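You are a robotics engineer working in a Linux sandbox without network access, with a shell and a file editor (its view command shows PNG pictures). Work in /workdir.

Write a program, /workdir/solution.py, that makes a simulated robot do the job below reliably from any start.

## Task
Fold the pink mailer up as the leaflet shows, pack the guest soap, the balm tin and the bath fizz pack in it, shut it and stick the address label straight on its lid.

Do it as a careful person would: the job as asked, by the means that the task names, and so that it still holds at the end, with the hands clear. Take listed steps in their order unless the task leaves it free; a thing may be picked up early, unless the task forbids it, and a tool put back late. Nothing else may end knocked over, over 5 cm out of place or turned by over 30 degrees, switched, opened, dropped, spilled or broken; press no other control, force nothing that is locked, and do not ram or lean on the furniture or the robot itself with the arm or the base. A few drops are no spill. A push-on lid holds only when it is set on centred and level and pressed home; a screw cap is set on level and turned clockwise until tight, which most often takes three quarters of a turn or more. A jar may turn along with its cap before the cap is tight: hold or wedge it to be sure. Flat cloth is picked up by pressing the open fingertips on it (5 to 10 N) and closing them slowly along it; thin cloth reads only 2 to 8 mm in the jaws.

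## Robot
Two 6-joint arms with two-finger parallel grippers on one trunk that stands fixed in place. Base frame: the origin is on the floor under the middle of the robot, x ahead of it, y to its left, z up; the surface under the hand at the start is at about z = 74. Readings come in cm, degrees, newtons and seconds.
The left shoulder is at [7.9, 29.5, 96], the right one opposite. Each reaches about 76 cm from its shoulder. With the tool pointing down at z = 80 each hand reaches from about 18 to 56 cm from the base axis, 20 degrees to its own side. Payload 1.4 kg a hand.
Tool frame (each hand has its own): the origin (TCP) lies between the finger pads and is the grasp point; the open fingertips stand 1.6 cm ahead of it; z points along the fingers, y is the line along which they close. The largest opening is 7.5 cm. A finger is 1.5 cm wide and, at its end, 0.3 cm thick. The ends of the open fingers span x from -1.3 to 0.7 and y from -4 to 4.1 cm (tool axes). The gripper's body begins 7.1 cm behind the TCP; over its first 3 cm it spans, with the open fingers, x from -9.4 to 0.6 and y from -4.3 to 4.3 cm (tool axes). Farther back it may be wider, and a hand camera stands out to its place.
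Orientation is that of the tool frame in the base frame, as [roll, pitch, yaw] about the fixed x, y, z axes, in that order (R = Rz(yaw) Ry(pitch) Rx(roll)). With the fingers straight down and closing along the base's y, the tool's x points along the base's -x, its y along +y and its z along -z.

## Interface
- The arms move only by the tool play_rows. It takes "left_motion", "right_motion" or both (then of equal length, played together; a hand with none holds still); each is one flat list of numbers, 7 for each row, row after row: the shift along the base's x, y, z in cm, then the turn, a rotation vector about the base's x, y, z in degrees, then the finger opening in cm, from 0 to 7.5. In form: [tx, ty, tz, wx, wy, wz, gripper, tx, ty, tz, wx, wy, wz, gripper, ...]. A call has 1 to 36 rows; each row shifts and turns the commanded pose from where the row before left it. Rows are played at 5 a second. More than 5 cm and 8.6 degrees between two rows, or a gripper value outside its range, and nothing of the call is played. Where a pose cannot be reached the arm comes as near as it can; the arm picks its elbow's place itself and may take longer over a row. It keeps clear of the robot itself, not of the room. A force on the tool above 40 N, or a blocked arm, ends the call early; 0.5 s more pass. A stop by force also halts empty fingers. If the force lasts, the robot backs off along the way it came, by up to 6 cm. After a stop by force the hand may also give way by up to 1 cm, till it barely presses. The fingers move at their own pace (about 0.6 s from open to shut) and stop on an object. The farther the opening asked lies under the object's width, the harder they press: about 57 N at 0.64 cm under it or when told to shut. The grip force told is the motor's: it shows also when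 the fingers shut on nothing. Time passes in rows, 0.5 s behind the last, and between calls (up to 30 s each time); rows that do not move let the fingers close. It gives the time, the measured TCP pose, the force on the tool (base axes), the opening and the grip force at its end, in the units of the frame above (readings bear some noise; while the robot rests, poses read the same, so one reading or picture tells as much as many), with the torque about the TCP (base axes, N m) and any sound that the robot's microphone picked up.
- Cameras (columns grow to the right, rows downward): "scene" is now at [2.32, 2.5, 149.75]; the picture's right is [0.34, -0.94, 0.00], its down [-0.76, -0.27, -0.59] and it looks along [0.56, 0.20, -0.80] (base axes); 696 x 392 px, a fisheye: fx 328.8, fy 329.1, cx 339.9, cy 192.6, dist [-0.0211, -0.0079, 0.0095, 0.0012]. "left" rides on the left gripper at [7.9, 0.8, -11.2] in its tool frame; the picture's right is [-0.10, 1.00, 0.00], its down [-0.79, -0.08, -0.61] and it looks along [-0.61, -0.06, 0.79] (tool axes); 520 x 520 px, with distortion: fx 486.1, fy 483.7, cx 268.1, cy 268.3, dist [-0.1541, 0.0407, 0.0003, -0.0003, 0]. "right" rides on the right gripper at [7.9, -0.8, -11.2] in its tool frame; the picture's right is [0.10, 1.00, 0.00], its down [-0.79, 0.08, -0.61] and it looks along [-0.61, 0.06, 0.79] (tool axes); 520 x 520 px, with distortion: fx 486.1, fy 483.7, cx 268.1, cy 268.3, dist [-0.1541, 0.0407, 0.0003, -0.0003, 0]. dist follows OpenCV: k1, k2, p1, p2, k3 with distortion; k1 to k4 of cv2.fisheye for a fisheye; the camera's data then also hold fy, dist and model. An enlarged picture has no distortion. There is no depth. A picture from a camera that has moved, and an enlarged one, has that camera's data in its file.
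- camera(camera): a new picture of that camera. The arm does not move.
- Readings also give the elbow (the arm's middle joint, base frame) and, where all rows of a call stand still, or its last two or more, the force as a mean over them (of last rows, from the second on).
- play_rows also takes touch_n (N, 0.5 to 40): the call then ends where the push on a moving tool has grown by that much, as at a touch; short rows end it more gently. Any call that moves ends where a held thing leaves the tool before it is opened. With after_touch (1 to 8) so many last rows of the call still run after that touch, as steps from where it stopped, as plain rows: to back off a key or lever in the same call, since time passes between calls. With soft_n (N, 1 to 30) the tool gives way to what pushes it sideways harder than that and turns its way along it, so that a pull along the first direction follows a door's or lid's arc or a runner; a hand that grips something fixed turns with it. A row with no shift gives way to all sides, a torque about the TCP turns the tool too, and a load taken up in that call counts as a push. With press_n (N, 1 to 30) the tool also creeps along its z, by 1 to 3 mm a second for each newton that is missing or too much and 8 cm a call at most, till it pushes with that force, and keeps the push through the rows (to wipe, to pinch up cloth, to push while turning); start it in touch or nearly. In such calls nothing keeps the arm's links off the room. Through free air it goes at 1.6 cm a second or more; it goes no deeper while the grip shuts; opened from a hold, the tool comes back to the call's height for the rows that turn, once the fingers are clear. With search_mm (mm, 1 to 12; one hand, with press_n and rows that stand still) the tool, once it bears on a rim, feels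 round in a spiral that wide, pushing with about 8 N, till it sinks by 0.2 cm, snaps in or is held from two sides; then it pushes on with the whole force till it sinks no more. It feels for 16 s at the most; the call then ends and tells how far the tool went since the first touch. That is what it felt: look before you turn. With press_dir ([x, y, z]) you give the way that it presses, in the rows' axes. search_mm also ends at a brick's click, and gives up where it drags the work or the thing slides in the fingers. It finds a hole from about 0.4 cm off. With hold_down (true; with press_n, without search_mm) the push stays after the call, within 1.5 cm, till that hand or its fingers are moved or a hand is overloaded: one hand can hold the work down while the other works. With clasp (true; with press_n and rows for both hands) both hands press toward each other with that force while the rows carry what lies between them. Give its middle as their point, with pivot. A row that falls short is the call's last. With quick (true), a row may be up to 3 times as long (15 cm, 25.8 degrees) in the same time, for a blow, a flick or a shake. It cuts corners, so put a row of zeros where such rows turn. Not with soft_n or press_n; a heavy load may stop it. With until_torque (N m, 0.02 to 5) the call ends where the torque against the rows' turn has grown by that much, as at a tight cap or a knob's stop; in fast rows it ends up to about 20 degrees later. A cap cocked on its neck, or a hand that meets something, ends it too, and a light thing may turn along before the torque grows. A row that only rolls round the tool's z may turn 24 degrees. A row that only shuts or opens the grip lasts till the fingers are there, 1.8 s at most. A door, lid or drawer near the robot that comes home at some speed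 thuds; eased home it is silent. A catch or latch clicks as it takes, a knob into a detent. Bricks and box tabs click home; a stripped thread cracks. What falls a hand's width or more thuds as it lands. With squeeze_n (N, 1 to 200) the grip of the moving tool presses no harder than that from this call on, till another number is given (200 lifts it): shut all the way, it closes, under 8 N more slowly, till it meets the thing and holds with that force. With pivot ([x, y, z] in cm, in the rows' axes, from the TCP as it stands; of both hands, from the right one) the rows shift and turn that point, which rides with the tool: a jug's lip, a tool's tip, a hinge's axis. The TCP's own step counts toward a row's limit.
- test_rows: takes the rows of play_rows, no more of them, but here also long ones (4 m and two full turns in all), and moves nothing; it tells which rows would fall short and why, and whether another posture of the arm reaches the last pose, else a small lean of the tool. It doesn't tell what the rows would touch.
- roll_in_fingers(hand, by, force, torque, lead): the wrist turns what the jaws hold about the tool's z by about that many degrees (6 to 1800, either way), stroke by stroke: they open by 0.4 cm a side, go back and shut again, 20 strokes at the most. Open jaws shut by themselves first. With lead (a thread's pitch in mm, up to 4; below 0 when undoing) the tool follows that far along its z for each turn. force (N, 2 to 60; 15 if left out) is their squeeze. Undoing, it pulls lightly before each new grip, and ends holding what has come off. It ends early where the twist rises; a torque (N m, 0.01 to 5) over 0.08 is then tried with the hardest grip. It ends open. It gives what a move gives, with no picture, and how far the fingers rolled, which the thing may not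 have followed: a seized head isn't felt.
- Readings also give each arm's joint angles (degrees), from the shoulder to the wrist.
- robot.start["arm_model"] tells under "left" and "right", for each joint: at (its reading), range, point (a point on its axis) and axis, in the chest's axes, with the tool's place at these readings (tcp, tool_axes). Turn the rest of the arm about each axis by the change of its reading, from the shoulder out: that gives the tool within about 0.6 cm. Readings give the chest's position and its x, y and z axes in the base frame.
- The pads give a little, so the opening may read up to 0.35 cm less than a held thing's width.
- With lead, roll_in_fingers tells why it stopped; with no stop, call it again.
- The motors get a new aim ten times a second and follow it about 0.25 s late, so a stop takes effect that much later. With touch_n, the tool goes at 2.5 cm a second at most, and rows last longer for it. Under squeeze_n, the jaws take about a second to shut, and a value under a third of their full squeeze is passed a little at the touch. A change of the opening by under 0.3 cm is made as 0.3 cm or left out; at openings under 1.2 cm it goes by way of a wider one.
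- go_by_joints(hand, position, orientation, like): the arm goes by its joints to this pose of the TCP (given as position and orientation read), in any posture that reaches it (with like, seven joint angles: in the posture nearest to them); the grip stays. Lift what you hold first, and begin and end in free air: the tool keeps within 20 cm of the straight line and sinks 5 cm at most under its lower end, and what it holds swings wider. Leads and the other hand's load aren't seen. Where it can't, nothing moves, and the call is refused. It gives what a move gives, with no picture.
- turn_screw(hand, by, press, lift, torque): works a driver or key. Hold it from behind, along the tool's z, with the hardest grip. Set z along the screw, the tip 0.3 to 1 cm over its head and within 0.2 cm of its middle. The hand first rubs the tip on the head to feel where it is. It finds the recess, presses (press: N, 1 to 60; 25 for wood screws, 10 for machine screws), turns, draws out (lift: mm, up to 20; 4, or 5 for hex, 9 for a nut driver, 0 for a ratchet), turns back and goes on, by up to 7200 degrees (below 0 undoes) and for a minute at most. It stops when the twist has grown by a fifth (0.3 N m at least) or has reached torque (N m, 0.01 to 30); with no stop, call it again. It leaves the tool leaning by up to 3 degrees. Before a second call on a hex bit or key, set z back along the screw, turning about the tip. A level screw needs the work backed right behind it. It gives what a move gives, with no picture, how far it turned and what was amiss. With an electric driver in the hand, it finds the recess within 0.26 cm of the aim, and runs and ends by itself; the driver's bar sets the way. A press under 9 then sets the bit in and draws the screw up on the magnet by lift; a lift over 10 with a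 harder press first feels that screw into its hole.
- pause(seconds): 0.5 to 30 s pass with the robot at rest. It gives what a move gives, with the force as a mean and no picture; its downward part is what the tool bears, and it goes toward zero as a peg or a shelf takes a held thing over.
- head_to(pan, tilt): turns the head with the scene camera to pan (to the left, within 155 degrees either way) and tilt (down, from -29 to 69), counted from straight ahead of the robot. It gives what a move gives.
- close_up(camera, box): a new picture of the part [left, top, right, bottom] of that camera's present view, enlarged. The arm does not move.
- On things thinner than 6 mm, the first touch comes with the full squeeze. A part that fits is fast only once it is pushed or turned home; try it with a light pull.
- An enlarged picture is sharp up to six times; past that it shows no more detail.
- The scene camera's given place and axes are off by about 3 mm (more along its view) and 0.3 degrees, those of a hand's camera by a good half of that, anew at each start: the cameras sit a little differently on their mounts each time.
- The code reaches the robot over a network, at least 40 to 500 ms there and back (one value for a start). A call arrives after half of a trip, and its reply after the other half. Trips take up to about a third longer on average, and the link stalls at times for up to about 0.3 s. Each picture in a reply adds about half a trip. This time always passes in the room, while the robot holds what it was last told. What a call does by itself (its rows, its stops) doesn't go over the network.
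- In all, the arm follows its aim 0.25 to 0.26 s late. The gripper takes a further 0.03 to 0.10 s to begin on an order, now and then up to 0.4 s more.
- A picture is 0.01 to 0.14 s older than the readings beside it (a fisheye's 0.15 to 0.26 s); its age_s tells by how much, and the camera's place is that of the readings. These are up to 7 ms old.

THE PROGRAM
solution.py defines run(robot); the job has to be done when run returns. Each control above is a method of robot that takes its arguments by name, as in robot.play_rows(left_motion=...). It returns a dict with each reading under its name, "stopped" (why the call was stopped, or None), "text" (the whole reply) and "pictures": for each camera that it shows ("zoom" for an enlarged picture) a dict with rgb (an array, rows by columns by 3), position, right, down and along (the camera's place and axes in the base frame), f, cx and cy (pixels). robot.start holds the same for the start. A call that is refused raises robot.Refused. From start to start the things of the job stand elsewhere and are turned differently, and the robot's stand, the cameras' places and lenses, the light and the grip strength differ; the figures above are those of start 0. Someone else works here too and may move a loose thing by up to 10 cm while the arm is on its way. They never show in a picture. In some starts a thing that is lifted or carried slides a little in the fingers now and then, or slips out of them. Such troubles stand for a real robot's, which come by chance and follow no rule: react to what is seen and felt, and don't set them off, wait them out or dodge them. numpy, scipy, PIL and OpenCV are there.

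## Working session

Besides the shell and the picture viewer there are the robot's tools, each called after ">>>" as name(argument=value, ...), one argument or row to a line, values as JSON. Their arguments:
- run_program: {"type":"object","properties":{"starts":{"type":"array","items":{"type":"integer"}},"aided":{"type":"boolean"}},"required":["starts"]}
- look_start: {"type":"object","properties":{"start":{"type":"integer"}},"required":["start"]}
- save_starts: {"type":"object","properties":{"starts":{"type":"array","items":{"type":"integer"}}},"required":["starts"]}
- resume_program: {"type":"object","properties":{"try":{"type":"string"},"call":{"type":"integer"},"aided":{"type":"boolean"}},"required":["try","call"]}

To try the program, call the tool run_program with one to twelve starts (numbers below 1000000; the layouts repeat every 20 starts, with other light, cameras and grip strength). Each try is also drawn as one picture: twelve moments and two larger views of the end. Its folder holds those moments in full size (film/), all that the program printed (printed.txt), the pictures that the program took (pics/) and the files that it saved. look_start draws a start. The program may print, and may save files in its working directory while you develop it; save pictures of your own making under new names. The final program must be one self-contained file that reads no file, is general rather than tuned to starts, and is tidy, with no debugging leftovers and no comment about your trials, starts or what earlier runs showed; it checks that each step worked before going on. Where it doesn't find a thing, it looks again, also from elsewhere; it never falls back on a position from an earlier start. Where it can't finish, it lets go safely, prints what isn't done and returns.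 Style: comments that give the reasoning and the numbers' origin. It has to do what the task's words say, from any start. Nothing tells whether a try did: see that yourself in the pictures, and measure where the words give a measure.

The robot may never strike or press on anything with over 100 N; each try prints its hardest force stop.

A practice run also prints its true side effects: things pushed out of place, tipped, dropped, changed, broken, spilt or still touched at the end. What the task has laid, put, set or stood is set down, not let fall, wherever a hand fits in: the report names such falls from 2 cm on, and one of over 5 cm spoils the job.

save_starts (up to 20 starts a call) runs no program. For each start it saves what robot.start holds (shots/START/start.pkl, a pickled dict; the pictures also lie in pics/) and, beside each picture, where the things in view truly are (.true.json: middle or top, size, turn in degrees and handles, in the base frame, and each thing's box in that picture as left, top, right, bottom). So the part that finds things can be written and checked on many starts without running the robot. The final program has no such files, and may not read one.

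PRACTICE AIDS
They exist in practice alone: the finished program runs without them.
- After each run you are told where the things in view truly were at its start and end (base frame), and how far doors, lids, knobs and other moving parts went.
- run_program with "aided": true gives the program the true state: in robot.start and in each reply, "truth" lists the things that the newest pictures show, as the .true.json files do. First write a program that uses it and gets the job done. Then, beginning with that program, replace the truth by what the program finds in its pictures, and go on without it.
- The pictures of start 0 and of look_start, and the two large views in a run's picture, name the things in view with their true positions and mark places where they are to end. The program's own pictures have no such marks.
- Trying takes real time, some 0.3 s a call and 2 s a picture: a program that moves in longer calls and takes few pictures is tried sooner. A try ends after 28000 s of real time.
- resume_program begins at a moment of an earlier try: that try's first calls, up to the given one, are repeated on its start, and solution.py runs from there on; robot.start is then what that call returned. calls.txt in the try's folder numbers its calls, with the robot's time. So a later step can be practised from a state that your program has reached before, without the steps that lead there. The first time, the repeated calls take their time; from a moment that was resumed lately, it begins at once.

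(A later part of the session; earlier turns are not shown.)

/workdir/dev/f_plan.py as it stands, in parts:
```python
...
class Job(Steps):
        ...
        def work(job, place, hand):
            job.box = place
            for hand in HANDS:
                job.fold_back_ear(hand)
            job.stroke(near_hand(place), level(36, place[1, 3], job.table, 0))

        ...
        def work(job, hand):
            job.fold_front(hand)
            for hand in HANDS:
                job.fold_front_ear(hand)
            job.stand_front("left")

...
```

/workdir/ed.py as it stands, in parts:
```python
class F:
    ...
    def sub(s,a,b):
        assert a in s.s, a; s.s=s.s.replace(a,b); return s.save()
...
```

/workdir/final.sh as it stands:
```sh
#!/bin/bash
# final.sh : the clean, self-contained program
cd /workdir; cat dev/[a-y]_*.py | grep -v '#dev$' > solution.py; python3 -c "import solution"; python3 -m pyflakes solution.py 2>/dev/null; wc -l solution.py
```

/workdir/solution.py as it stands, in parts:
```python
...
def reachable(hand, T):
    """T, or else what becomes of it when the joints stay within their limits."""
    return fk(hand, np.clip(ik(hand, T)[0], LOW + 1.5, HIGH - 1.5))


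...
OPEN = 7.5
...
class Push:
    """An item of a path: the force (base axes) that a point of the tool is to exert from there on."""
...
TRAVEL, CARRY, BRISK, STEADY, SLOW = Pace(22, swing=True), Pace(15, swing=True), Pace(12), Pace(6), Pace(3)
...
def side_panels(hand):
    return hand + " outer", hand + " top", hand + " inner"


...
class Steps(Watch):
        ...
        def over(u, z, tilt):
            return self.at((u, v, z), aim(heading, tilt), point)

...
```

```bash
cd /workdir && cat > /tmp/e1.py <<'EOF'
from ed import F
F('d_move').sub('''    """A step did not work."""

    pass
''','''    """A step did not work."""
''')
EOF
grep -n -B3 -A8 'class Failed' dev/d_move.py; sed -n 209p dev/d_move.py | cut -c1-100; for n in 25 30 210 337 341; do sed -n ${n}p dev/f_plan.py; done; cat ed.py
```

```text
25-TRAVEL, CARRY, BRISK, STEADY, SLOW = Pace(22, swing=True), Pace(15, swing=True), Pace(12), Pace(6), Pace(3)
26-
27-
28:class Failed(Exception):
29-    """A step did not work."""
30-
31-    pass
32-
33-
34-def tool(p, R, point=TIP):
35-    """The TCP pose that puts a point of the tool at p."""
36-    return pose(R, np.asarray(p, float) - R @ point)
        if best[0] < 0: G = np.array([room(q) - needed for q in np.concatenate([np.linspace(a, b, 20
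                if cost in (0, .5) and least > cost + .5: print('   nominal', self.stage, round(cost, 1), {k: round(float(v), 1) for k, v in shown.items() if v > 0})  #dev
        if least > .9: print('   best', self.stage, round(least, 1), [(*c[:2, 3].round(1).tolist(), round(yaw_of(c))) if np.shape(c) == (4, 4) else c[:, 2].round(1).tolist() if np.shape(c) == (3, 3) else c for c in chosen], {k: round(float(v), 1) for k, v in shown.items() if v > 0})  #dev
            job.until(lambda: hand in job.rolled, f"roll the {hand} wall", job.roll_side, hand, loose=side_panels(hand) + ("front",), hands=[hand], tries=3)
        self.__dict__.update(job.__dict__, arm={hand: copy.copy(arm) for hand, arm in job.arm.items()}, angles=dict(job.angles), things=dict(job.things), places=dict(job.places))
        if amount > 0: what += ':' + next(f.name for f in __import__('traceback').extract_stack()[::-1][2:] if f.name not in ('go', 'approach', 'follow', 'land', 'let_go')) if DEBUG else ''  #dev
class F:
    def __init__(s,p): s.p=p if '/' in p or p.endswith('.py') else __import__('glob').glob(f'/workdir/dev/{p}*.py')[0]; s.s=open(s.p).read()
    def cut(s,a,b,new):
        i=s.s.index(a); k=s.s.index(b,i+1) if b else len(s.s); s.s=s.s[:i]+new+s.s[k:]; return s.save()
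    def sub(s,a,b):
        assert a in s.s, a; s.s=s.s.replace(a,b); return s.save()
    def save(s): open(s.p,'w').write(s.s); return s
```

```bash
cd /workdir && cat > /tmp/e1.py <<'EOF'
from ed import F
F('d_move').sub('''    """A step did not work."""

    pass
''','''    """A step did not work."""
''').sub('''            for turn, tilt, roll, distance in ((0, 20, 85, 32), (-50, 35, 100, 26), (-30, 12, 20, 31), (0, 5, -10, 26), (40, 30, -110, 31), (-40, 30, -50, 27)):
''','''            for turn, tilt, roll, distance in ((0, 20, 85, 32), (-50, 35, 100, 26), (-30, 12, 20, 31),
                                               (0, 5, -10, 26), (40, 30, -110, 31), (-40, 30, -50, 27)):
''')
F('e_').sub('''(over(end, 4.8, 62), Push()), OPEN, OPEN, OPEN, over(end, 12, 62), rest=0)''','''(over(end, 4.8, 62), Push()),
                OPEN, OPEN, OPEN, over(end, 12, 62), rest=0)''').sub('''(9.6, 7.8, 22, 4, 2.5, -0.3), (7.2, 8, 20, 5, 3, -1.5),
                     (5.4''','''(9.6, 7.8, 22, 4, 2.5, -0.3),
                     (7.2, 8, 20, 5, 3, -1.5), (5.4''').sub('''reachable("right", back), BRISK, reachable(''','''reachable("right", back),
                    BRISK, reachable(''')
F('f_').sub('''job.roll_side, hand, loose=side_panels(hand) + ("front",), hands=[hand], tries=3)''','''job.roll_side, hand,
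                      loose=side_panels(hand) + ("front",), hands=[hand], tries=3)''').sub('''for hand, arm in job.arm.items()}, angles=dict(job.angles),''','''for hand, arm in job.arm.items()},
                             angles=dict(job.angles),''')
EOF
PYTHONPATH=. python3 /tmp/e1.py && ./final.sh && awk 'length>150 {print FNR": "length}' solution.py; grep -n -i "dev\|debug\|DBG\|start [0-9]\|trial\|layout" solution.py | head -20; cp solution.py solution_clean_1.py; (time python3 dry.py ALL 11) 2>&1 | tail -8; diff solution.py solution_clean_1.py && echo same
```

```text
2120 solution.py
451:                while (trial := score(x + step)) > best:
452:                    x, best = x + step, trial
1728:    def best(self, options, trial):
1729:        """The option, of (cost, option) pairs, with which a trial has reach and room at the least cost."""
1736:                trial(rehearsal, option)
1746:        def trial(job, option):
1755:        return self.best([(cost(place), (place, hand)) for place in places + [self.box] for hand in hands], trial)
   pack_all t=422 card=-0.5[9, 10]@171 stuff=0.5[0, 3]@159
   wings t=523 hands=2.4[6, 11]@192 cmd trunk=1.5[9]@187 card=-1.4[2, 16]@220
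   lid t=576 card=-0.5[2, 3]@230 joint=6.8[3]@231
   label t=638 cmd hands=0.3[3, 0]@246 card=0.2[3, 3]@246 stuff=0.9[0, 0]@240 joint=4.8[5]@246

real	0m23.828s
user	0m23.422s
sys	0m0.058s
same
```

>>> run_program(
  starts=[40,41,42,43,44,45,46,47,48,49],
)

```text
start 40: the program ran to its end; ended at 975 s after 420 calls; force stops 0; side effects: none; picture: runs/124_start40/film.png
truly, at the start (base frame, cm): pink mailer middle [34.4, -7.5, 74.1], turned -92.0 degrees; guest soap middle [44.9, 43.3, 75.9], turned -178.0 degrees; pink mailer inside top [34.8, -7.5, 74.3], turned -92.0 degrees; balm tin middle [45.1, 35.5, 75.8], turned -178.0 degrees; bath fizz pack middle [45.4, 27.7, 76.0], turned -178.0 degrees; address label middle [45.2, -35.6, 81.5], turned -78.0 degrees; pink mailer front wall middle [26.2, -7.2, 74.1], turned to 0.0 degrees (shut 90.0, open 0.0); pink mailer left front ear middle [26.7, 3.8, 74.1], turned to -0.0 degrees (shut 90.0, open 0.0); pink mailer left inner wall middle [35.1, 9.9, 74.1], turned to 0.0 degrees (shut 90.0, open 0.0); pink mailer left outer wall middle [34.9, 4.0, 74.1], turned to -0.0 degrees (shut 90.0, open 0.0); pink mailer right front ear middle [25.9, -18.1, 74.1], turned to -0.0 degrees (shut 90.0, open 0.0); pink mailer left wall top middle [35.0, 7.0, 74.1], turned to 0.0 degrees (shut 90.0, open 0.0); pink mailer right outer wall middle [34.0, -19.0, 74.1], turned to -0.0 degrees (shut 90.0, open 0.0); pink mailer back wall middle [42.8, -7.8, 74.1], turned to -0.0 degrees (shut 90.0, open 0.0); pink mailer left back ear middle [43.0, 3.2, 74.1], turned to 0.0 degrees (shut 90.0, open 0.0); pink mailer right wall top middle [33.9, -22.0, 74.1], turned to 0.0 degrees (shut 90.0, open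 0.0)
truly, at the end (base frame, cm): pink mailer middle [49.2, 3.5, 74.1], turned -89.0 degrees; address label middle [48.9, 1.2, 79.5], turned -90.0 degrees; gift board middle [45.1, 35.5, 74.4], turned -178.0 degrees; label feeder middle [48.9, -34.8, 77.7], turned -78.0 degrees
truly, parts that move: pink mailer front wall turns from 90 (shut) to 0 (open) degrees: 0 at the start, 0 to 151.6 on the way, 89.2 at the end; pink mailer left front ear turns from 90 (shut) to 0 (open) degrees: -0 at the start, -47.9 to 168.1 on the way, 89.5 at the end; pink mailer left inner wall turns from 90 (shut) to 0 (open) degrees: 0 at the start, -0.3 to 107.6 on the way, 97.2 at the end; pink mailer left outer wall turns from 90 (shut) to 0 (open) degrees: -0 at the start, -1.1 to 90.5 on the way, 89.5 at the end; pink mailer right front ear turns from 90 (shut) to 0 (open) degrees: -0 at the start, -47.9 to 167.9 on the way, 89.5 at the end; pink mailer left wall top turns from 90 (shut) to 0 (open) degrees: 0 at the start, -0.4 to 99.4 on the way, 82 at the end; pink mailer right outer wall turns from 90 (shut) to 0 (open) degrees: -0 at the start, -0.3 to 90.5 on the way, 89.5 at the end; pink mailer back wall turns from 90 (shut) to 0 (open) degrees: -0 at the start, -0 to 91.3 on the way, 91.3 at the end
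Mishap while trying to roll the left wall: the tabs did not click.
Mishap while trying to pack the balm tin: the balm tin is not where it should be.
The mailer is folded, packed, shut and labelled.

start 41: the program ran to its end; ended at 977 s after 401 calls; force stops 0; side effects: none; picture: runs/124_start41/film.png
truly, at the start (base frame, cm): pink mailer middle [42.6, -5.9, 74.1], turned -102.0 degrees; guest soap middle [55.0, 27.6, 75.9], turned -25.0 degrees; pink mailer inside top [43.0, -5.9, 74.3], turned -102.0 degrees; balm tin middle [58.3, 34.6, 75.8], turned -25.0 degrees; bath fizz pack middle [61.6, 41.7, 76.0], turned -25.0 degrees; address label middle [46.0, -42.4, 81.5], turned -53.0 degrees; label feeder middle [49.1, -40.1, 77.7], turned -53.0 degrees; pink mailer right inner wall middle [39.1, -22.9, 74.1], turned to 0.0 degrees (shut 90.0, open 0.0); pink mailer right wall top middle [39.7, -20.1, 74.1], turned to 0.0 degrees (shut 90.0, open 0.0); pink mailer right front ear middle [32.4, -14.9, 74.1], turned to -0.0 degrees (shut 90.0, open 0.0); pink mailer right outer wall middle [40.3, -17.1, 74.1], turned to -0.0 degrees (shut 90.0, open 0.0); pink mailer right back ear middle [48.4, -18.3, 74.1], turned to 0.0 degrees (shut 90.0, open 0.0); gift board middle [58.3, 34.6, 74.4], turned -25.0 degrees
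truly, at the end (base frame, cm): pink mailer middle [47.6, 5.4, 74.1], turned -84.0 degrees; address label middle [47.9, 3.2, 79.4], turned -84.0 degrees; label feeder middle [49.1, -40.1, 77.7], turned -53.0 degrees; gift board middle [58.3, 34.6, 74.4], turned -25.0 degrees; pink mailer left wall top middle [46.8, 13.8, 79.5], turned to 82.5 degrees (shut 90.0, open 0.0); pink mailer left front ear middle [43.6, 13.5, 76.7], turned to 89.5 degrees (shut 90.0, open 0.0); pink mailer left outer wall middle [46.8, 14.2, 76.8], turned to 89.5 degrees (shut 90.0, open 0.0); pink mailer left inner wall middle [46.8, 13.5, 76.9], turned to 96.6 degrees (shut 90.0, open 0.0); pink mailer left lid wing middle [46.9, 13.1, 77.3], turned to 88.8 degrees (shut 90.0, open 0.0)
truly, parts that move: pink mailer right inner wall turns from 90 (shut) to 0 (open) degrees: 0 at the start, 0 to 97.8 on the way, 95.1 at the end; pink mailer right wall top turns from 90 (shut) to 0 (open) degrees: 0 at the start, 0 to 98.6 on the way, 84.1 at the end; pink mailer right front ear turns from 90 (shut) to 0 (open) degrees: -0 at the start, -30.8 to 171.4 on the way, 89.5 at the end; pink mailer right outer wall turns from 90 (shut) to 0 (open) degrees: -0 at the start, -1.9 to 90.5 on the way, 89.5 at the end; pink mailer right back ear turns from 90 (shut) to 0 (open) degrees: 0 at the start, 0 to 172 on the way, 89.5 at the end; pink mailer front wall turns from 90 (shut) to 0 (open) degrees: 0 at the start, 0 to 147.5 on the way, 89.2 at the end; pink mailer left front ear turns from 90 (shut) to 0 (open) degrees: -0 at the start, -25.4 to 170.2 on the way, 89.5 at the end; pink mailer back wall turns from 90 (shut) to 0 (open) degrees: -0 at the start, -0 to 91.4 on the way, 91.3 at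 the end
The mailer is folded, packed, shut and labelled.

start 42: the program ran to its end; ended at 1073 s after 431 calls; force stops 0; side effects: none; picture: runs/124_start42/film.png
truly, at the start (base frame, cm): pink mailer middle [45.6, -5.5, 74.2], turned -87.0 degrees; guest soap middle [43.8, 33.9, 75.9], turned -94.0 degrees; pink mailer inside top [46.0, -5.5, 74.3], turned -87.0 degrees; balm tin middle [51.6, 33.3, 75.8], turned -94.0 degrees; bath fizz pack middle [59.4, 32.7, 76.0], turned -94.0 degrees; address label middle [48.0, -34.4, 81.5], turned -65.0 degrees; label feeder middle [51.4, -32.7, 77.7], turned -65.0 degrees; pink mailer right inner wall middle [46.6, -22.9, 74.2], turned to -0.0 degrees (shut 90.0, open 0.0); pink mailer right front ear middle [38.1, -16.9, 74.2], turned to 0.0 degrees (shut 90.0, open 0.0); gift board middle [51.6, 33.3, 74.4], turned -94.0 degrees; pink mailer right wall top middle [46.4, -20.0, 74.2], turned to -0.0 degrees (shut 90.0, open 0.0); pink mailer right outer wall middle [46.3, -17.0, 74.2], turned to 0.0 degrees (shut 90.0, open 0.0)
truly, at the end (base frame, cm): pink mailer middle [48.6, 2.8, 74.1], turned -88.0 degrees; address label middle [48.0, 0.7, 79.4], turned -89.0 degrees; label feeder middle [51.4, -32.7, 77.7], turned -65.0 degrees; gift board middle [51.6, 33.3, 74.4], turned -94.0 degrees
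truly, parts that move: pink mailer right inner wall turns from 90 (shut) to 0 (open) degrees: -0 at the start, -0 to 98.7 on the way, 95.6 at the end; pink mailer right front ear turns from 90 (shut) to 0 (open) degrees: 0 at the start, -45.7 to 165.9 on the way, 89.5 at the end; pink mailer right wall top turns from 90 (shut) to 0 (open) degrees: -0 at the start, -0 to 99.6 on the way, 83.5 at the end; pink mailer right outer wall turns from 90 (shut) to 0 (open) degrees: 0 at the start, 0 to 90.5 on the way, 89.5 at the end; pink mailer front wall turns from 90 (shut) to 0 (open) degrees: 0.1 at the start, 0.1 to 151.1 on the way, 89.3 at the end; pink mailer left front ear turns from 90 (shut) to 0 (open) degrees: 0.3 at the start, -45.7 to 159.9 on the way, 89.5 at the end; pink mailer back wall turns from 90 (shut) to 0 (open) degrees: 0.3 at the start, -0 to 91.3 on the way, 91.2 at the end; pink mailer right back ear turns from 90 (shut) to 0 (open) degrees: -0 at the start, -0 to 172 on the way, 89.5 at the end
The mailer is folded, packed, shut and labelled.

start 43: the program ran to its end; ended at 892 s after 399 calls; force stops 0; side effects: none; picture: runs/124_start43/film.png
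truly, at the start (base frame, cm): pink mailer middle [40.4, 3.2, 74.1], turned -57.0 degrees; guest soap middle [41.5, 27.7, 75.9], turned -25.0 degrees; pink mailer inside top [40.7, 3.4, 74.3], turned -57.0 degrees; balm tin middle [44.8, 34.8, 75.8], turned -25.0 degrees; bath fizz pack middle [48.1, 41.9, 76.0], turned -25.0 degrees; address label middle [40.2, -42.4, 81.5], turned -69.0 degrees; pink mailer right front ear middle [39.5, -10.5, 74.1], turned to -0.0 degrees (shut 90.0, open 0.0); pink mailer front wall middle [33.4, -1.4, 74.1], turned to 0.0 degrees (shut 90.0, open 0.0); pink mailer right outer wall middle [46.7, -6.4, 74.1], turned to -0.0 degrees (shut 90.0, open 0.0); pink mailer right wall top middle [48.3, -8.9, 74.1], turned to 0.0 degrees (shut 90.0, open 0.0); pink mailer right inner wall middle [49.9, -11.4, 74.1], turned to 0.0 degrees (shut 90.0, open 0.0); pink mailer left front ear middle [27.5, 7.9, 74.1], turned to -0.0 degrees (shut 90.0, open 0.0); pink mailer left inner wall middle [30.8, 17.7, 74.1], turned to 0.0 degrees (shut 90.0, open 0.0); pink mailer left wall top middle [32.4, 15.3, 74.1], turned to 0.0 degrees (shut 90.0, open 0.0); pink mailer left outer wall middle [34.0, 12.8, 74.1], turned to -0.0 degrees (shut 90.0, open 0.0); pink mailer left back ear middle [41.2, 16.8, 74.1], turned to 0.0 degrees (shut 90.0, open 0.0)
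truly, at the end (base frame, cm): pink mailer middle [49.1, 2.9, 74.1], turned -90.0 degrees; address label middle [48.8, 0.6, 79.4], turned -90.0 degrees; label feeder middle [43.7, -41.1, 77.7], turned -69.0 degrees; gift board middle [44.8, 34.8, 74.4], turned -25.0 degrees
truly, parts that move: pink mailer right front ear turns from 90 (shut) to 0 (open) degrees: -0 at the start, -26.7 to 170.7 on the way, 89.5 at the end; pink mailer front wall turns from 90 (shut) to 0 (open) degrees: 0 at the start, 0 to 145.8 on the way, 89.3 at the end; pink mailer right outer wall turns from 90 (shut) to 0 (open) degrees: -0 at the start, -0 to 90.5 on the way, 89.5 at the end; pink mailer right wall top turns from 90 (shut) to 0 (open) degrees: 0 at the start, -0.1 to 99.1 on the way, 81.2 at the end; pink mailer right inner wall turns from 90 (shut) to 0 (open) degrees: 0 at the start, 0 to 105.5 on the way, 98 at the end; pink mailer left front ear turns from 90 (shut) to 0 (open) degrees: -0 at the start, -26.7 to 167.6 on the way, 89.5 at the end; pink mailer left inner wall turns from 90 (shut) to 0 (open) degrees: 0 at the start, 0 to 104.3 on the way, 96.7 at the end; pink mailer left wall top turns from 90 (shut) to 0 (open) degrees: 0 at the start, 0 to 99.4 on the way, 82.5 at the end
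The mailer is folded, packed, shut and labelled.

start 44: the program ran to its end; ended at 892 s after 411 calls; force stops 0; side effects: none; picture: runs/124_start44/film.png
truly, at the start (base frame, cm): pink mailer middle [32.5, -13.1, 74.1], turned -60.0 degrees; guest soap middle [52.5, 33.3, 75.9], turned 112.0 degrees; pink mailer inside top [32.8, -12.9, 74.3], turned -60.0 degrees; balm tin middle [45.3, 30.4, 75.8], turned 112.0 degrees; bath fizz pack middle [38.0, 27.5, 76.0], turned 112.0 degrees; address label middle [42.0, -45.1, 81.5], turned -84.0 degrees; pink mailer front wall middle [25.3, -17.2, 74.1], turned to 0.0 degrees (shut 90.0, open 0.0); pink mailer back wall middle [39.7, -9.0, 74.1], turned to -0.0 degrees (shut 90.0, open 0.0); pink mailer left outer wall middle [26.7, -3.1, 74.1], turned to -0.0 degrees (shut 90.0, open 0.0); pink mailer left front ear middle [19.9, -7.7, 74.1], turned to -0.0 degrees (shut 90.0, open 0.0); pink mailer left back ear middle [34.1, 0.5, 74.1], turned to 0.0 degrees (shut 90.0, open 0.0); pink mailer left wall top middle [25.2, -0.6, 74.1], turned to 0.0 degrees (shut 90.0, open 0.0); pink mailer right outer wall middle [38.2, -23.1, 74.1], turned to -0.0 degrees (shut 90.0, open 0.0); pink mailer right front ear middle [30.9, -26.7, 74.1], turned to -0.0 degrees (shut 90.0, open 0.0); pink mailer right back ear middle [45.0, -18.5, 74.1], turned to 0.0 degrees (shut 90.0, open 0.0); pink mailer left inner wall middle [23.8, 2.0, 74.1], turned to 0.0 degrees (shut 90.0, open 0.0)
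truly, at the end (base frame, cm): pink mailer middle [49.3, 3.0, 74.1], turned -90.0 degrees; address label middle [49.5, 1.1, 79.5], turned -91.0 degrees; label feeder middle [45.8, -44.6, 77.7], turned -84.0 degrees; gift board middle [45.3, 30.5, 74.4], turned 112.0 degrees
truly, parts that move: pink mailer front wall turns from 90 (shut) to 0 (open) degrees: 0 at the start, 0 to 139.1 on the way, 89.3 at the end; pink mailer back wall turns from 90 (shut) to 0 (open) degrees: -0 at the start, -0 to 91.3 on the way, 91.2 at the end; pink mailer left outer wall turns from 90 (shut) to 0 (open) degrees: -0 at the start, -0 to 90.5 on the way, 89.5 at the end; pink mailer left front ear turns from 90 (shut) to 0 (open) degrees: -0 at the start, -9.3 to 160.1 on the way, 89.5 at the end; pink mailer left back ear turns from 90 (shut) to 0 (open) degrees: 0 at the start, 0 to 167.6 on the way, 89.5 at the end; pink mailer left wall top turns from 90 (shut) to 0 (open) degrees: 0 at the start, -0.1 to 98.4 on the way, 81.5 at the end; pink mailer right outer wall turns from 90 (shut) to 0 (open) degrees: -0 at the start, -2 to 90.4 on the way, 89.6 at the end; pink mailer right front ear turns from 90 (shut) to 0 (open) degrees: -0 at the start, -9.3 to 171.9 on the way, 89.5 at the end
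The mailer is folded, packed, shut and labelled.

start 45: the program ran to its end; ended at 1058 s after 397 calls; force stops 0; side effects: none; picture: runs/124_start45/film.png
truly, at the start (base frame, cm): pink mailer middle [40.2, -1.0, 74.1], turned -87.0 degrees; guest soap middle [48.1, 23.7, 75.9], turned -64.0 degrees; pink mailer inside top [40.6, -1.0, 74.3], turned -87.0 degrees; balm tin middle [55.1, 27.2, 75.8], turned -64.0 degrees; bath fizz pack middle [62.1, 30.6, 76.0], turned -64.0 degrees; address label middle [48.3, -43.4, 81.5], turned -80.0 degrees; label feeder middle [52.1, -42.7, 77.7], turned -80.0 degrees; pink mailer right inner wall middle [41.0, -18.4, 74.1], turned to 0.0 degrees (shut 90.0, open 0.0); pink mailer right wall top middle [40.9, -15.5, 74.1], turned to 0.0 degrees (shut 90.0, open 0.0); pink mailer right front ear middle [32.6, -12.3, 74.1], turned to -0.0 degrees (shut 90.0, open 0.0); pink mailer right outer wall middle [40.7, -12.5, 74.1], turned to -0.0 degrees (shut 90.0, open 0.0); gift board middle [55.1, 27.2, 74.4], turned -64.0 degrees
truly, at the end (base frame, cm): pink mailer middle [48.3, 3.3, 74.1], turned -90.0 degrees; address label middle [48.2, 1.2, 79.4], turned -92.0 degrees; label feeder middle [52.1, -42.7, 77.7], turned -80.0 degrees; gift board middle [55.2, 27.2, 74.4], turned -64.0 degrees
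truly, parts that move: pink mailer right inner wall turns from 90 (shut) to 0 (open) degrees: 0 at the start, -0.6 to 97.2 on the way, 94.4 at the end; pink mailer right wall top turns from 90 (shut) to 0 (open) degrees: 0 at the start, -0.7 to 99.5 on the way, 84.8 at the end; pink mailer right front ear turns from 90 (shut) to 0 (open) degrees: -0 at the start, -66.4 to 164 on the way, 89.5 at the end; pink mailer right outer wall turns from 90 (shut) to 0 (open) degrees: -0 at the start, -1.3 to 90.5 on the way, 89.5 at the end; pink mailer left inner wall turns from 90 (shut) to 0 (open) degrees: 0 at the start, 0 to 99.8 on the way, 97.7 at the end; pink mailer left wall top turns from 90 (shut) to 0 (open) degrees: 0 at the start, -0.2 to 99.6 on the way, 81.4 at the end; pink mailer left front ear turns from 90 (shut) to 0 (open) degrees: -0 at the start, -66.4 to 163 on the way, 89.5 at the end; pink mailer front wall turns from 90 (shut) to 0 (open) degrees: 0 at the start, 0 to 157.1 on the way, 89.2 at the end
The mailer is folded, packed, shut and labelled.

start 46: the program ran to its end; ended at 1059 s after 439 calls; force stops 0; side effects: none; picture: runs/124_start46/film.png
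truly, at the start (base frame, cm): pink mailer middle [23.5, 8.1, 74.1], turned -57.0 degrees; guest soap middle [22.4, 47.4, 75.9], turned -150.0 degrees; pink mailer inside top [23.8, 8.3, 74.3], turned -57.0 degrees; balm tin middle [26.3, 40.7, 75.8], turned -150.0 degrees; bath fizz pack middle [30.3, 34.0, 76.0], turned -150.0 degrees; address label middle [23.6, -27.4, 81.5], turned -115.0 degrees; pink mailer right outer wall middle [29.8, -1.6, 74.1], turned to -0.0 degrees (shut 90.0, open 0.0); pink mailer back wall middle [30.5, 12.6, 74.1], turned to -0.0 degrees (shut 90.0, open 0.0); pink mailer front wall middle [16.6, 3.5, 74.1], turned to 0.0 degrees (shut 90.0, open 0.0); pink mailer right back ear middle [36.3, 3.3, 74.1], turned to 0.0 degrees (shut 90.0, open 0.0); pink mailer right wall top middle [31.4, -4.1, 74.1], turned to 0.0 degrees (shut 90.0, open 0.0); pink mailer right front ear middle [22.6, -5.6, 74.1], turned to -0.0 degrees (shut 90.0, open 0.0); pink mailer right inner wall middle [33.0, -6.6, 74.1], turned to 0.0 degrees (shut 90.0, open 0.0); gift board middle [26.3, 40.7, 74.4], turned -150.0 degrees; pink mailer left outer wall middle [17.2, 17.7, 74.1], turned to -0.0 degrees (shut 90.0, open 0.0); pink mailer lid middle [37.3, 17.0, 74.1], turned to -0.0 degrees (shut 90.0, open 0.0)
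truly, at the end (base frame, cm): pink mailer middle [43.3, 0.8, 74.1], turned -65.0 degrees; address label middle [44.3, -0.9, 79.4], turned -64.0 degrees; gift board middle [26.3, 40.7, 74.4], turned -150.0 degrees; label feeder middle [27.0, -29.0, 77.7], turned -115.0 degrees; mailer leaflet middle [60.1, 34.4, 87.3], turned -74.0 degrees; folded blue t-shirt middle [61.7, -37.5, 77.1], turned -89.0 degrees; pink mailer left wall top middle [39.7, 8.5, 79.5], turned to 81.5 degrees (shut 90.0, open 0.0)
truly, parts that move: pink mailer right outer wall turns from 90 (shut) to 0 (open) degrees: -0 at the start, -1.3 to 90.5 on the way, 89.5 at the end; pink mailer back wall turns from 90 (shut) to 0 (open) degrees: -0 at the start, -0 to 91.4 on the way, 91.2 at the end; pink mailer front wall turns from 90 (shut) to 0 (open) degrees: 0 at the start, 0 to 151.5 on the way, 89.3 at the end; pink mailer right back ear turns from 90 (shut) to 0 (open) degrees: 0 at the start, 0 to 172 on the way, 89.5 at the end; pink mailer right wall top turns from 90 (shut) to 0 (open) degrees: 0 at the start, -0.4 to 99.5 on the way, 81.7 at the end; pink mailer right front ear turns from 90 (shut) to 0 (open) degrees: -0 at the start, -46.9 to 165.5 on the way, 89.5 at the end; pink mailer right inner wall turns from 90 (shut) to 0 (open) degrees: 0 at the start, -0.3 to 104.2 on the way, 97.4 at the end; pink mailer left outer wall turns from 90 (shut) to 0 (open) degrees: -0 at the start, -0 to 90.5 on the way, 89.5 at the end
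Mishap while trying to pack the guest soap: a move ended early: stopped in row 3 (left hand): the held thing left the tool; the commanded pose is now the measured one.
The mailer is folded, packed, shut and labelled.

start 47: the program ran to its end; ended at 885 s after 462 calls; force stops 2, the hardest at 72 N; side effects: none; picture: runs/124_start47/film.png
truly, at the start (base frame, cm): pink mailer middle [26.9, -9.9, 74.1], turned -97.0 degrees; guest soap middle [41.9, 34.3, 75.9], turned 140.0 degrees; pink mailer inside top [27.3, -10.0, 74.3], turned -97.0 degrees; balm tin middle [36.9, 28.3, 75.8], turned 140.0 degrees; bath fizz pack middle [31.9, 22.3, 76.0], turned 140.0 degrees; address label middle [35.5, -37.8, 81.5], turned -72.0 degrees; pink mailer back wall middle [35.1, -10.9, 74.1], turned to -0.0 degrees (shut 90.0, open 0.0); pink mailer right back ear middle [33.7, -21.8, 74.1], turned to 0.0 degrees (shut 90.0, open 0.0); pink mailer right outer wall middle [25.5, -21.3, 74.1], turned to -0.0 degrees (shut 90.0, open 0.0); pink mailer lid middle [43.2, -11.9, 74.1], turned to -0.0 degrees (shut 90.0, open 0.0); pink mailer front wall middle [18.7, -8.9, 74.1], turned to 0.0 degrees (shut 90.0, open 0.0); pink mailer left back ear middle [36.3, 0.0, 74.1], turned to 0.0 degrees (shut 90.0, open 0.0); pink mailer left outer wall middle [28.3, 1.5, 74.1], turned to -0.0 degrees (shut 90.0, open 0.0); pink mailer right wall top middle [25.1, -24.3, 74.1], turned to 0.0 degrees (shut 90.0, open 0.0); pink mailer right lid wing middle [42.2, -21.5, 74.1], turned to 0.0 degrees (shut 90.0, open 0.0); pink mailer right front ear middle [17.5, -19.8, 74.1], turned to -0.0 degrees (shut 90.0, open 0.0)
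truly, at the end (base frame, cm): pink mailer middle [40.3, 2.8, 74.1], turned -89.0 degrees; guest soap middle [41.9, 34.5, 75.9], turned 139.0 degrees; pink mailer inside top [40.7, 2.9, 74.3], turned -89.0 degrees; balm tin middle [36.7, 28.6, 75.8], turned 139.0 degrees; bath fizz pack middle [31.6, 22.7, 76.0], turned 139.0 degrees; address label middle [35.5, -37.8, 81.5], turned -72.0 degrees; label feeder middle [39.1, -36.6, 77.7], turned -72.0 degrees; gift board middle [36.7, 28.6, 74.4], turned 139.0 degrees; pink mailer left lid wing middle [46.1, 12.6, 85.1], turned to 0.0 degrees (shut 90.0, open 0.0); pink mailer left wall top middle [40.2, 11.4, 79.5], turned to 84.3 degrees (shut 90.0, open 0.0); pink mailer left front ear middle [37.0, 11.3, 76.6], turned to 89.5 degrees (shut 90.0, open 0.0); pink mailer left outer wall middle [40.2, 11.7, 76.8], turned to 89.5 degrees (shut 90.0, open 0.0); pink mailer left inner wall middle [40.2, 11.0, 76.9], turned to 94.9 degrees (shut 90.0, open 0.0); pink mailer right inner wall middle [40.6, -10.0, 77.1], turned to 39.3 degrees (shut 90.0, open 0.0); pink mailer left back ear middle [43.4, 11.4, 76.7], turned to 89.5 degrees (shut 90.0, open 0.0); pink mailer right wall top middle [40.7, -11.3, 74.5], turned to 81.6 degrees (shut 90.0, open 0.0)
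truly, parts that move: pink mailer back wall turns from 90 (shut) to 0 (open) degrees: -0 at the start, -0 to 89.5 on the way, 88.8 at the end; pink mailer right back ear turns from 90 (shut) to 0 (open) degrees: 0 at the start, 0 to 172 on the way, 88.8 at the end; pink mailer right outer wall turns from 90 (shut) to 0 (open) degrees: -0 at the start, -12.8 to 16.3 on the way, 0 at the end; pink mailer lid turns from 90 (shut) to 0 (open) degrees: -0 at the start, -1.3 to 6.7 on the way, -0.9 at the end; pink mailer front wall turns from 90 (shut) to 0 (open) degrees: 0 at the start, 0 to 151.3 on the way, 91.3 at the end; pink mailer left back ear turns from 90 (shut) to 0 (open) degrees: 0 at the start, 0 to 172 on the way, 89.5 at the end; pink mailer left outer wall turns from 90 (shut) to 0 (open) degrees: -0 at the start, -1.1 to 90.5 on the way, 89.5 at the end; pink mailer right wall top turns from 90 (shut) to 0 (open) degrees: 0 at the start, -0.1 to 151.9 on the way, 81.6 at the end
Mishap while trying to roll the left wall: a move ended early: the arm would meet the other arm.
Mishap while trying to roll the right wall: a move ended early: stopped in row 18 (right hand): the force on the tool passed its limit at 72 N (the readings are from after the stop); the commanded pose is now the measured one.
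Mishap while trying to roll the right wall: a move ended early: stopped in row 4 (right hand): the force on the tool passed its limit at 43 N (the readings are from after the stop); the commanded pose is now the measured one.
Mishap while trying to roll the right wall: the side wall is not in the fingers.
Mishap while trying to roll the side walls: could not roll the right wall.
Mishap while trying to roll the right wall: the side wall is not in the fingers.
Mishap while trying to roll the right wall: the side wall is not in the fingers.
Mishap while trying to roll the right wall: the side wall is not in the fingers.
Mishap while trying to roll the side walls: could not roll the right wall.
Mishap while trying to roll the right wall: the side wall is not in the fingers.
Mishap while trying to roll the right wall: the side wall is not in the fingers.
Mishap while trying to roll the right wall: the side wall is not in the fingers.
Mishap while trying to roll the side walls: could not roll the right wall.
Mishap while trying to roll the right wall: the side wall is not in the fingers.
Mishap while trying to roll the right wall: the side wall is not in the fingers.
Mishap while trying to roll the right wall: the side wall is not in the fingers.
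Mishap while trying to roll the side walls: could not roll the right wall.
Stopped: could not roll the side walls. Not done: folding the mailer up, packing the gifts, shutting the mailer, sticking the label on straight.

start 48: the program ran to its end; ended at 892 s after 394 calls; force stops 0; side effects: none; picture: runs/124_start48/film.png
truly, at the start (base frame, cm): pink mailer middle [39.9, 10.6, 74.1], turned -79.0 degrees; guest soap middle [46.0, 48.1, 75.9], turned 107.0 degrees; pink mailer inside top [40.3, 10.7, 74.3], turned -79.0 degrees; balm tin middle [38.5, 45.9, 75.8], turned 106.0 degrees; bath fizz pack middle [31.0, 43.7, 76.0], turned 107.0 degrees; address label middle [37.1, -31.7, 81.5], turned -55.0 degrees; label feeder middle [40.2, -29.5, 77.7], turned -55.0 degrees; gift board middle [38.5, 45.9, 74.4], turned 107.0 degrees; pink mailer right inner wall middle [43.2, -6.5, 74.1], turned to 0.0 degrees (shut 90.0, open 0.0); pink mailer right wall top middle [42.6, -3.6, 74.1], turned to 0.0 degrees (shut 90.0, open 0.0); pink mailer right front ear middle [33.9, -1.7, 74.1], turned to -0.0 degrees (shut 90.0, open 0.0); pink mailer right outer wall middle [42.1, -0.7, 74.1], turned to -0.0 degrees (shut 90.0, open 0.0); pink mailer left inner wall middle [36.7, 27.7, 74.1], turned to 0.0 degrees (shut 90.0, open 0.0); folded blue t-shirt middle [71.7, -37.5, 77.1], turned -89.0 degrees
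truly, at the end (base frame, cm): pink mailer middle [48.6, 3.0, 74.1], turned -89.0 degrees; address label middle [48.4, 0.9, 79.4], turned -89.0 degrees; gift board middle [38.5, 45.9, 74.4], turned 106.0 degrees; label feeder middle [40.2, -29.5, 77.7], turned -55.0 degrees; pink mailer left front ear middle [45.2, 11.5, 76.7], turned to 89.5 degrees (shut 90.0, open 0.0)
truly, parts that move: pink mailer right inner wall turns from 90 (shut) to 0 (open) degrees: 0 at the start, 0 to 102 on the way, 96.8 at the end; pink mailer right wall top turns from 90 (shut) to 0 (open) degrees: 0 at the start, -0.1 to 99.1 on the way, 82.3 at the end; pink mailer right front ear turns from 90 (shut) to 0 (open) degrees: -0 at the start, -29.4 to 166.1 on the way, 89.5 at the end; pink mailer right outer wall turns from 90 (shut) to 0 (open) degrees: -0 at the start, -0.8 to 90.5 on the way, 89.5 at the end; pink mailer left inner wall turns from 90 (shut) to 0 (open) degrees: 0 at the start, 0 to 98.2 on the way, 96.3 at the end; pink mailer left wall top turns from 90 (shut) to 0 (open) degrees: 0 at the start, -0.1 to 99.5 on the way, 82.8 at the end; pink mailer left front ear turns from 90 (shut) to 0 (open) degrees: -0 at the start, -25.6 to 168.6 on the way, 89.5 at the end; pink mailer left outer wall turns from 90 (shut) to 0 (open) degrees: -0 at the start, -0.2 to 90.5 on the way, 89.5 at the end
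The mailer is folded, packed, shut and labelled.

start 49: the program ran to its end; ended at 686 s after 350 calls; force stops 0; side effects: gift balm was dropped, not set down; balm tin was let fall 7 cm into its place; picture: runs/124_start49/film.png
truly, at the start (base frame, cm): pink mailer middle [37.9, -1.9, 74.1], turned -98.0 degrees; guest soap middle [55.3, 22.2, 75.9], turned 57.0 degrees; pink mailer inside top [38.3, -2.0, 74.3], turned -98.0 degrees; balm tin middle [48.8, 26.4, 75.8], turned 57.0 degrees; bath fizz pack middle [42.2, 30.6, 76.0], turned 57.0 degrees; address label middle [35.3, -47.5, 81.5], turned -62.0 degrees; pink mailer right front ear middle [28.3, -11.7, 74.1], turned to -0.0 degrees (shut 90.0, open 0.0); pink mailer front wall middle [29.7, -0.8, 74.1], turned to 0.0 degrees (shut 90.0, open 0.0); pink mailer right outer wall middle [36.3, -13.3, 74.1], turned to -0.0 degrees (shut 90.0, open 0.0); pink mailer right wall top middle [35.9, -16.3, 74.1], turned to 0.0 degrees (shut 90.0, open 0.0); pink mailer right inner wall middle [35.5, -19.2, 74.1], turned to 0.0 degrees (shut 90.0, open 0.0); pink mailer right back ear middle [44.5, -13.9, 74.1], turned to 0.0 degrees (shut 90.0, open 0.0); pink mailer left front ear middle [31.3, 10.1, 74.1], turned to -0.0 degrees (shut 90.0, open 0.0); pink mailer back wall middle [46.1, -3.1, 74.1], turned to -0.0 degrees (shut 90.0, open 0.0); pink mailer left outer wall middle [39.5, 9.5, 74.1], turned to -0.0 degrees (shut 90.0, open 0.0); pink mailer left wall top middle [39.9, 12.4, 74.1], turned to 0.0 degrees (shut 90.0, open 0.0)
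truly, at the end (base frame, cm): pink mailer middle [40.6, -2.7, 74.1], turned -90.0 degrees; guest soap middle [43.8, -5.1, 75.4], turned 88.0 degrees; pink mailer inside top [41.0, -2.7, 74.3], turned -90.0 degrees; balm tin middle [48.6, 26.3, 75.9], turned -143.0 degrees; bath fizz pack middle [41.9, 0.8, 75.5], turned -1.0 degrees; address label middle [35.3, -47.5, 81.5], turned -62.0 degrees; label feeder middle [38.7, -45.7, 77.7], turned -62.0 degrees; gift board middle [48.8, 26.4, 74.4], turned 57.0 degrees; pink mailer right lid wing middle [46.5, -12.2, 85.1], turned to 0.0 degrees (shut 90.0, open 0.0); pink mailer right wall top middle [40.7, -11.2, 79.5], turned to 81.6 degrees (shut 90.0, open 0.0); pink mailer right front ear middle [37.6, -11.2, 76.7], turned to 89.5 degrees (shut 90.0, open 0.0); pink mailer right outer wall middle [40.7, -11.5, 76.8], turned to 89.5 degrees (shut 90.0, open 0.0); pink mailer right inner wall middle [40.7, -10.8, 76.9], turned to 97.6 degrees (shut 90.0, open 0.0)
truly, parts that move: pink mailer right front ear turns from 90 (shut) to 0 (open) degrees: -0 at the start, -62.8 to 167 on the way, 89.5 at the end; pink mailer front wall turns from 90 (shut) to 0 (open) degrees: 0 at the start, 0 to 156 on the way, 90.5 at the end; pink mailer right outer wall turns from 90 (shut) to 0 (open) degrees: -0 at the start, -0.2 to 90.5 on the way, 89.5 at the end; pink mailer right wall top turns from 90 (shut) to 0 (open) degrees: 0 at the start, 0 to 99.1 on the way, 81.6 at the end; pink mailer right inner wall turns from 90 (shut) to 0 (open) degrees: 0 at the start, 0 to 109.2 on the way, 97.6 at the end; pink mailer right back ear turns from 90 (shut) to 0 (open) degrees: 0 at the start, 0 to 172 on the way, 89.5 at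 the end; pink mailer left front ear turns from 90 (shut) to 0 (open) degrees: -0 at the start, -62.8 to 167.7 on the way, 89.5 at the end; pink mailer back wall turns from 90 (shut) to 0 (open) degrees: -0 at the start, -0 to 89.3 on the way, 89.3 at the end
Mishap while trying to pack the balm tin: a move ended early: stopped in row 1 (left hand): the held thing left the tool; the commanded pose is now the measured one.
Mishap while trying to pack the balm tin: a move ended early: stopped in row 8 (left hand): the held thing left the tool; the commanded pose is now the measured one.
Mishap while trying to pack the balm tin: the balm tin is not to be seen.
Mishap while trying to pack the balm tin: the balm tin is not to be seen.
Mishap while trying to pack the balm tin: the balm tin is not to be seen.
Stopped: could not pack the balm tin. Not done: packing the gifts, shutting the mailer, sticking the label on straight.
```

```bash
cd /workdir && ls runs/124_start47 runs/124_start49 && ls runs/124_start47/pics | wc -l && ls runs/124_start49/pics | tail -60 && head -c 1500 runs/124_start49/calls.txt
```

```text
runs/124_start47:
calls.txt
film
film.png
pics
printed.txt
solution.py

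runs/124_start49:
calls.txt
film
film.png
pics
printed.txt
solution.py
176
315_left.json
315_left.png
319_zoom.json
319_zoom.png
320_zoom.json
320_zoom.png
321_zoom.json
321_zoom.png
324_left.json
324_left.png
335_zoom.json
335_zoom.png
336_zoom.json
336_zoom.png
338_left.json
338_left.png
350_zoom.json
350_zoom.png
351_zoom.json
351_zoom.png
352_scene.json
352_scene.png
355_scene.json
355_scene.png
358_scene.json
358_scene.png
361_scene.json
361_scene.png
364_scene.json
364_scene.png
365_zoom.json
365_zoom.png
366_zoom.json
366_zoom.png
367_scene.json
367_scene.png
370_scene.json
370_scene.png
373_scene.json
373_scene.png
376_scene.json
376_scene.png
379_scene.json
379_scene.png
380_zoom.json
380_zoom.png
381_zoom.json
381_zoom.png
382_scene.json
382_scene.png
385_scene.json
385_scene.png
388_scene.json
388_scene.png
391_scene.json
391_scene.png
394_scene.json
394_scene.png
395_zoom.json
395_zoom.png
1 3.3 s play_rows
2 4.7 s head_to
3 5.9 s pause
4 6.1 s camera
5 6.6 s close_up
6 11.7 s play_rows
7 12.0 s camera
8 15.4 s play_rows
9 15.6 s camera
10 19.3 s play_rows
11 19.5 s camera
12 21.8 s play_rows
13 22.0 s camera
14 25.8 s play_rows
15 26.1 s camera
16 29.6 s play_rows
17 29.8 s camera
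18 37.4 s play_rows
19 41.5 s play_rows
20 41.8 s camera
21 45.5 s play_rows
22 45.8 s camera
23 49.9 s play_rows
24 50.1 s camera
25 52.9 s play_rows
26 53.1 s camera
27 57.2 s play_rows
28 57.4 s camera
29 61.1 s play_rows
30 61.3 s camera
31 69.5 s play_rows
32 69.7 s camera
33 70.0 s close_up
34 70.5 s camera
35 70.8 s close_up
36 71.2 s camera
37 71.6 s close_up
38 72.0 s camera
39 72.3 s close_up
40 72.7 s camera
41 73.0 s close_up
42 73.5 s close_up
43 78.7 s play_rows
44 79.0 s close_up
45 81.9 s play_rows
46 86.3 s play_rows
47 89.0 s play_rows
48 92.4 s play_rows
49 94.3 s play_rows
50 99.3 s play_rows
51 99.5 s close_up
52 104.6 s play_rows
53 104.9 s close_up
54 108.1 s play_rows
55 112.5 s play_rows
56 115.2 s play_rows
57 118.5 s play_rows
58 120.3 s play_rows
59 125.2 s play_rows
60 125.5 s close_up
61 130.9 s play_rows
62 131.2 s close_up
63 134.8 s play_rows
64 137.7 s play_rows
65 140.2 s play_rows
66 141.9 s play_rows
67 144.8 s play_rows
68 145.9 s play_rows
69 148.2 s play_rows
70 149.1 s play_rows
71 150.1 s play_rows
72 151.0 s play_rows
73 151.9 s play_rows
74 153.0 s play_rows
75 154.1 s play_rows
76 155.3 s play_rows
77 156.3 s play_rows
78 157.2 s play_rows
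```

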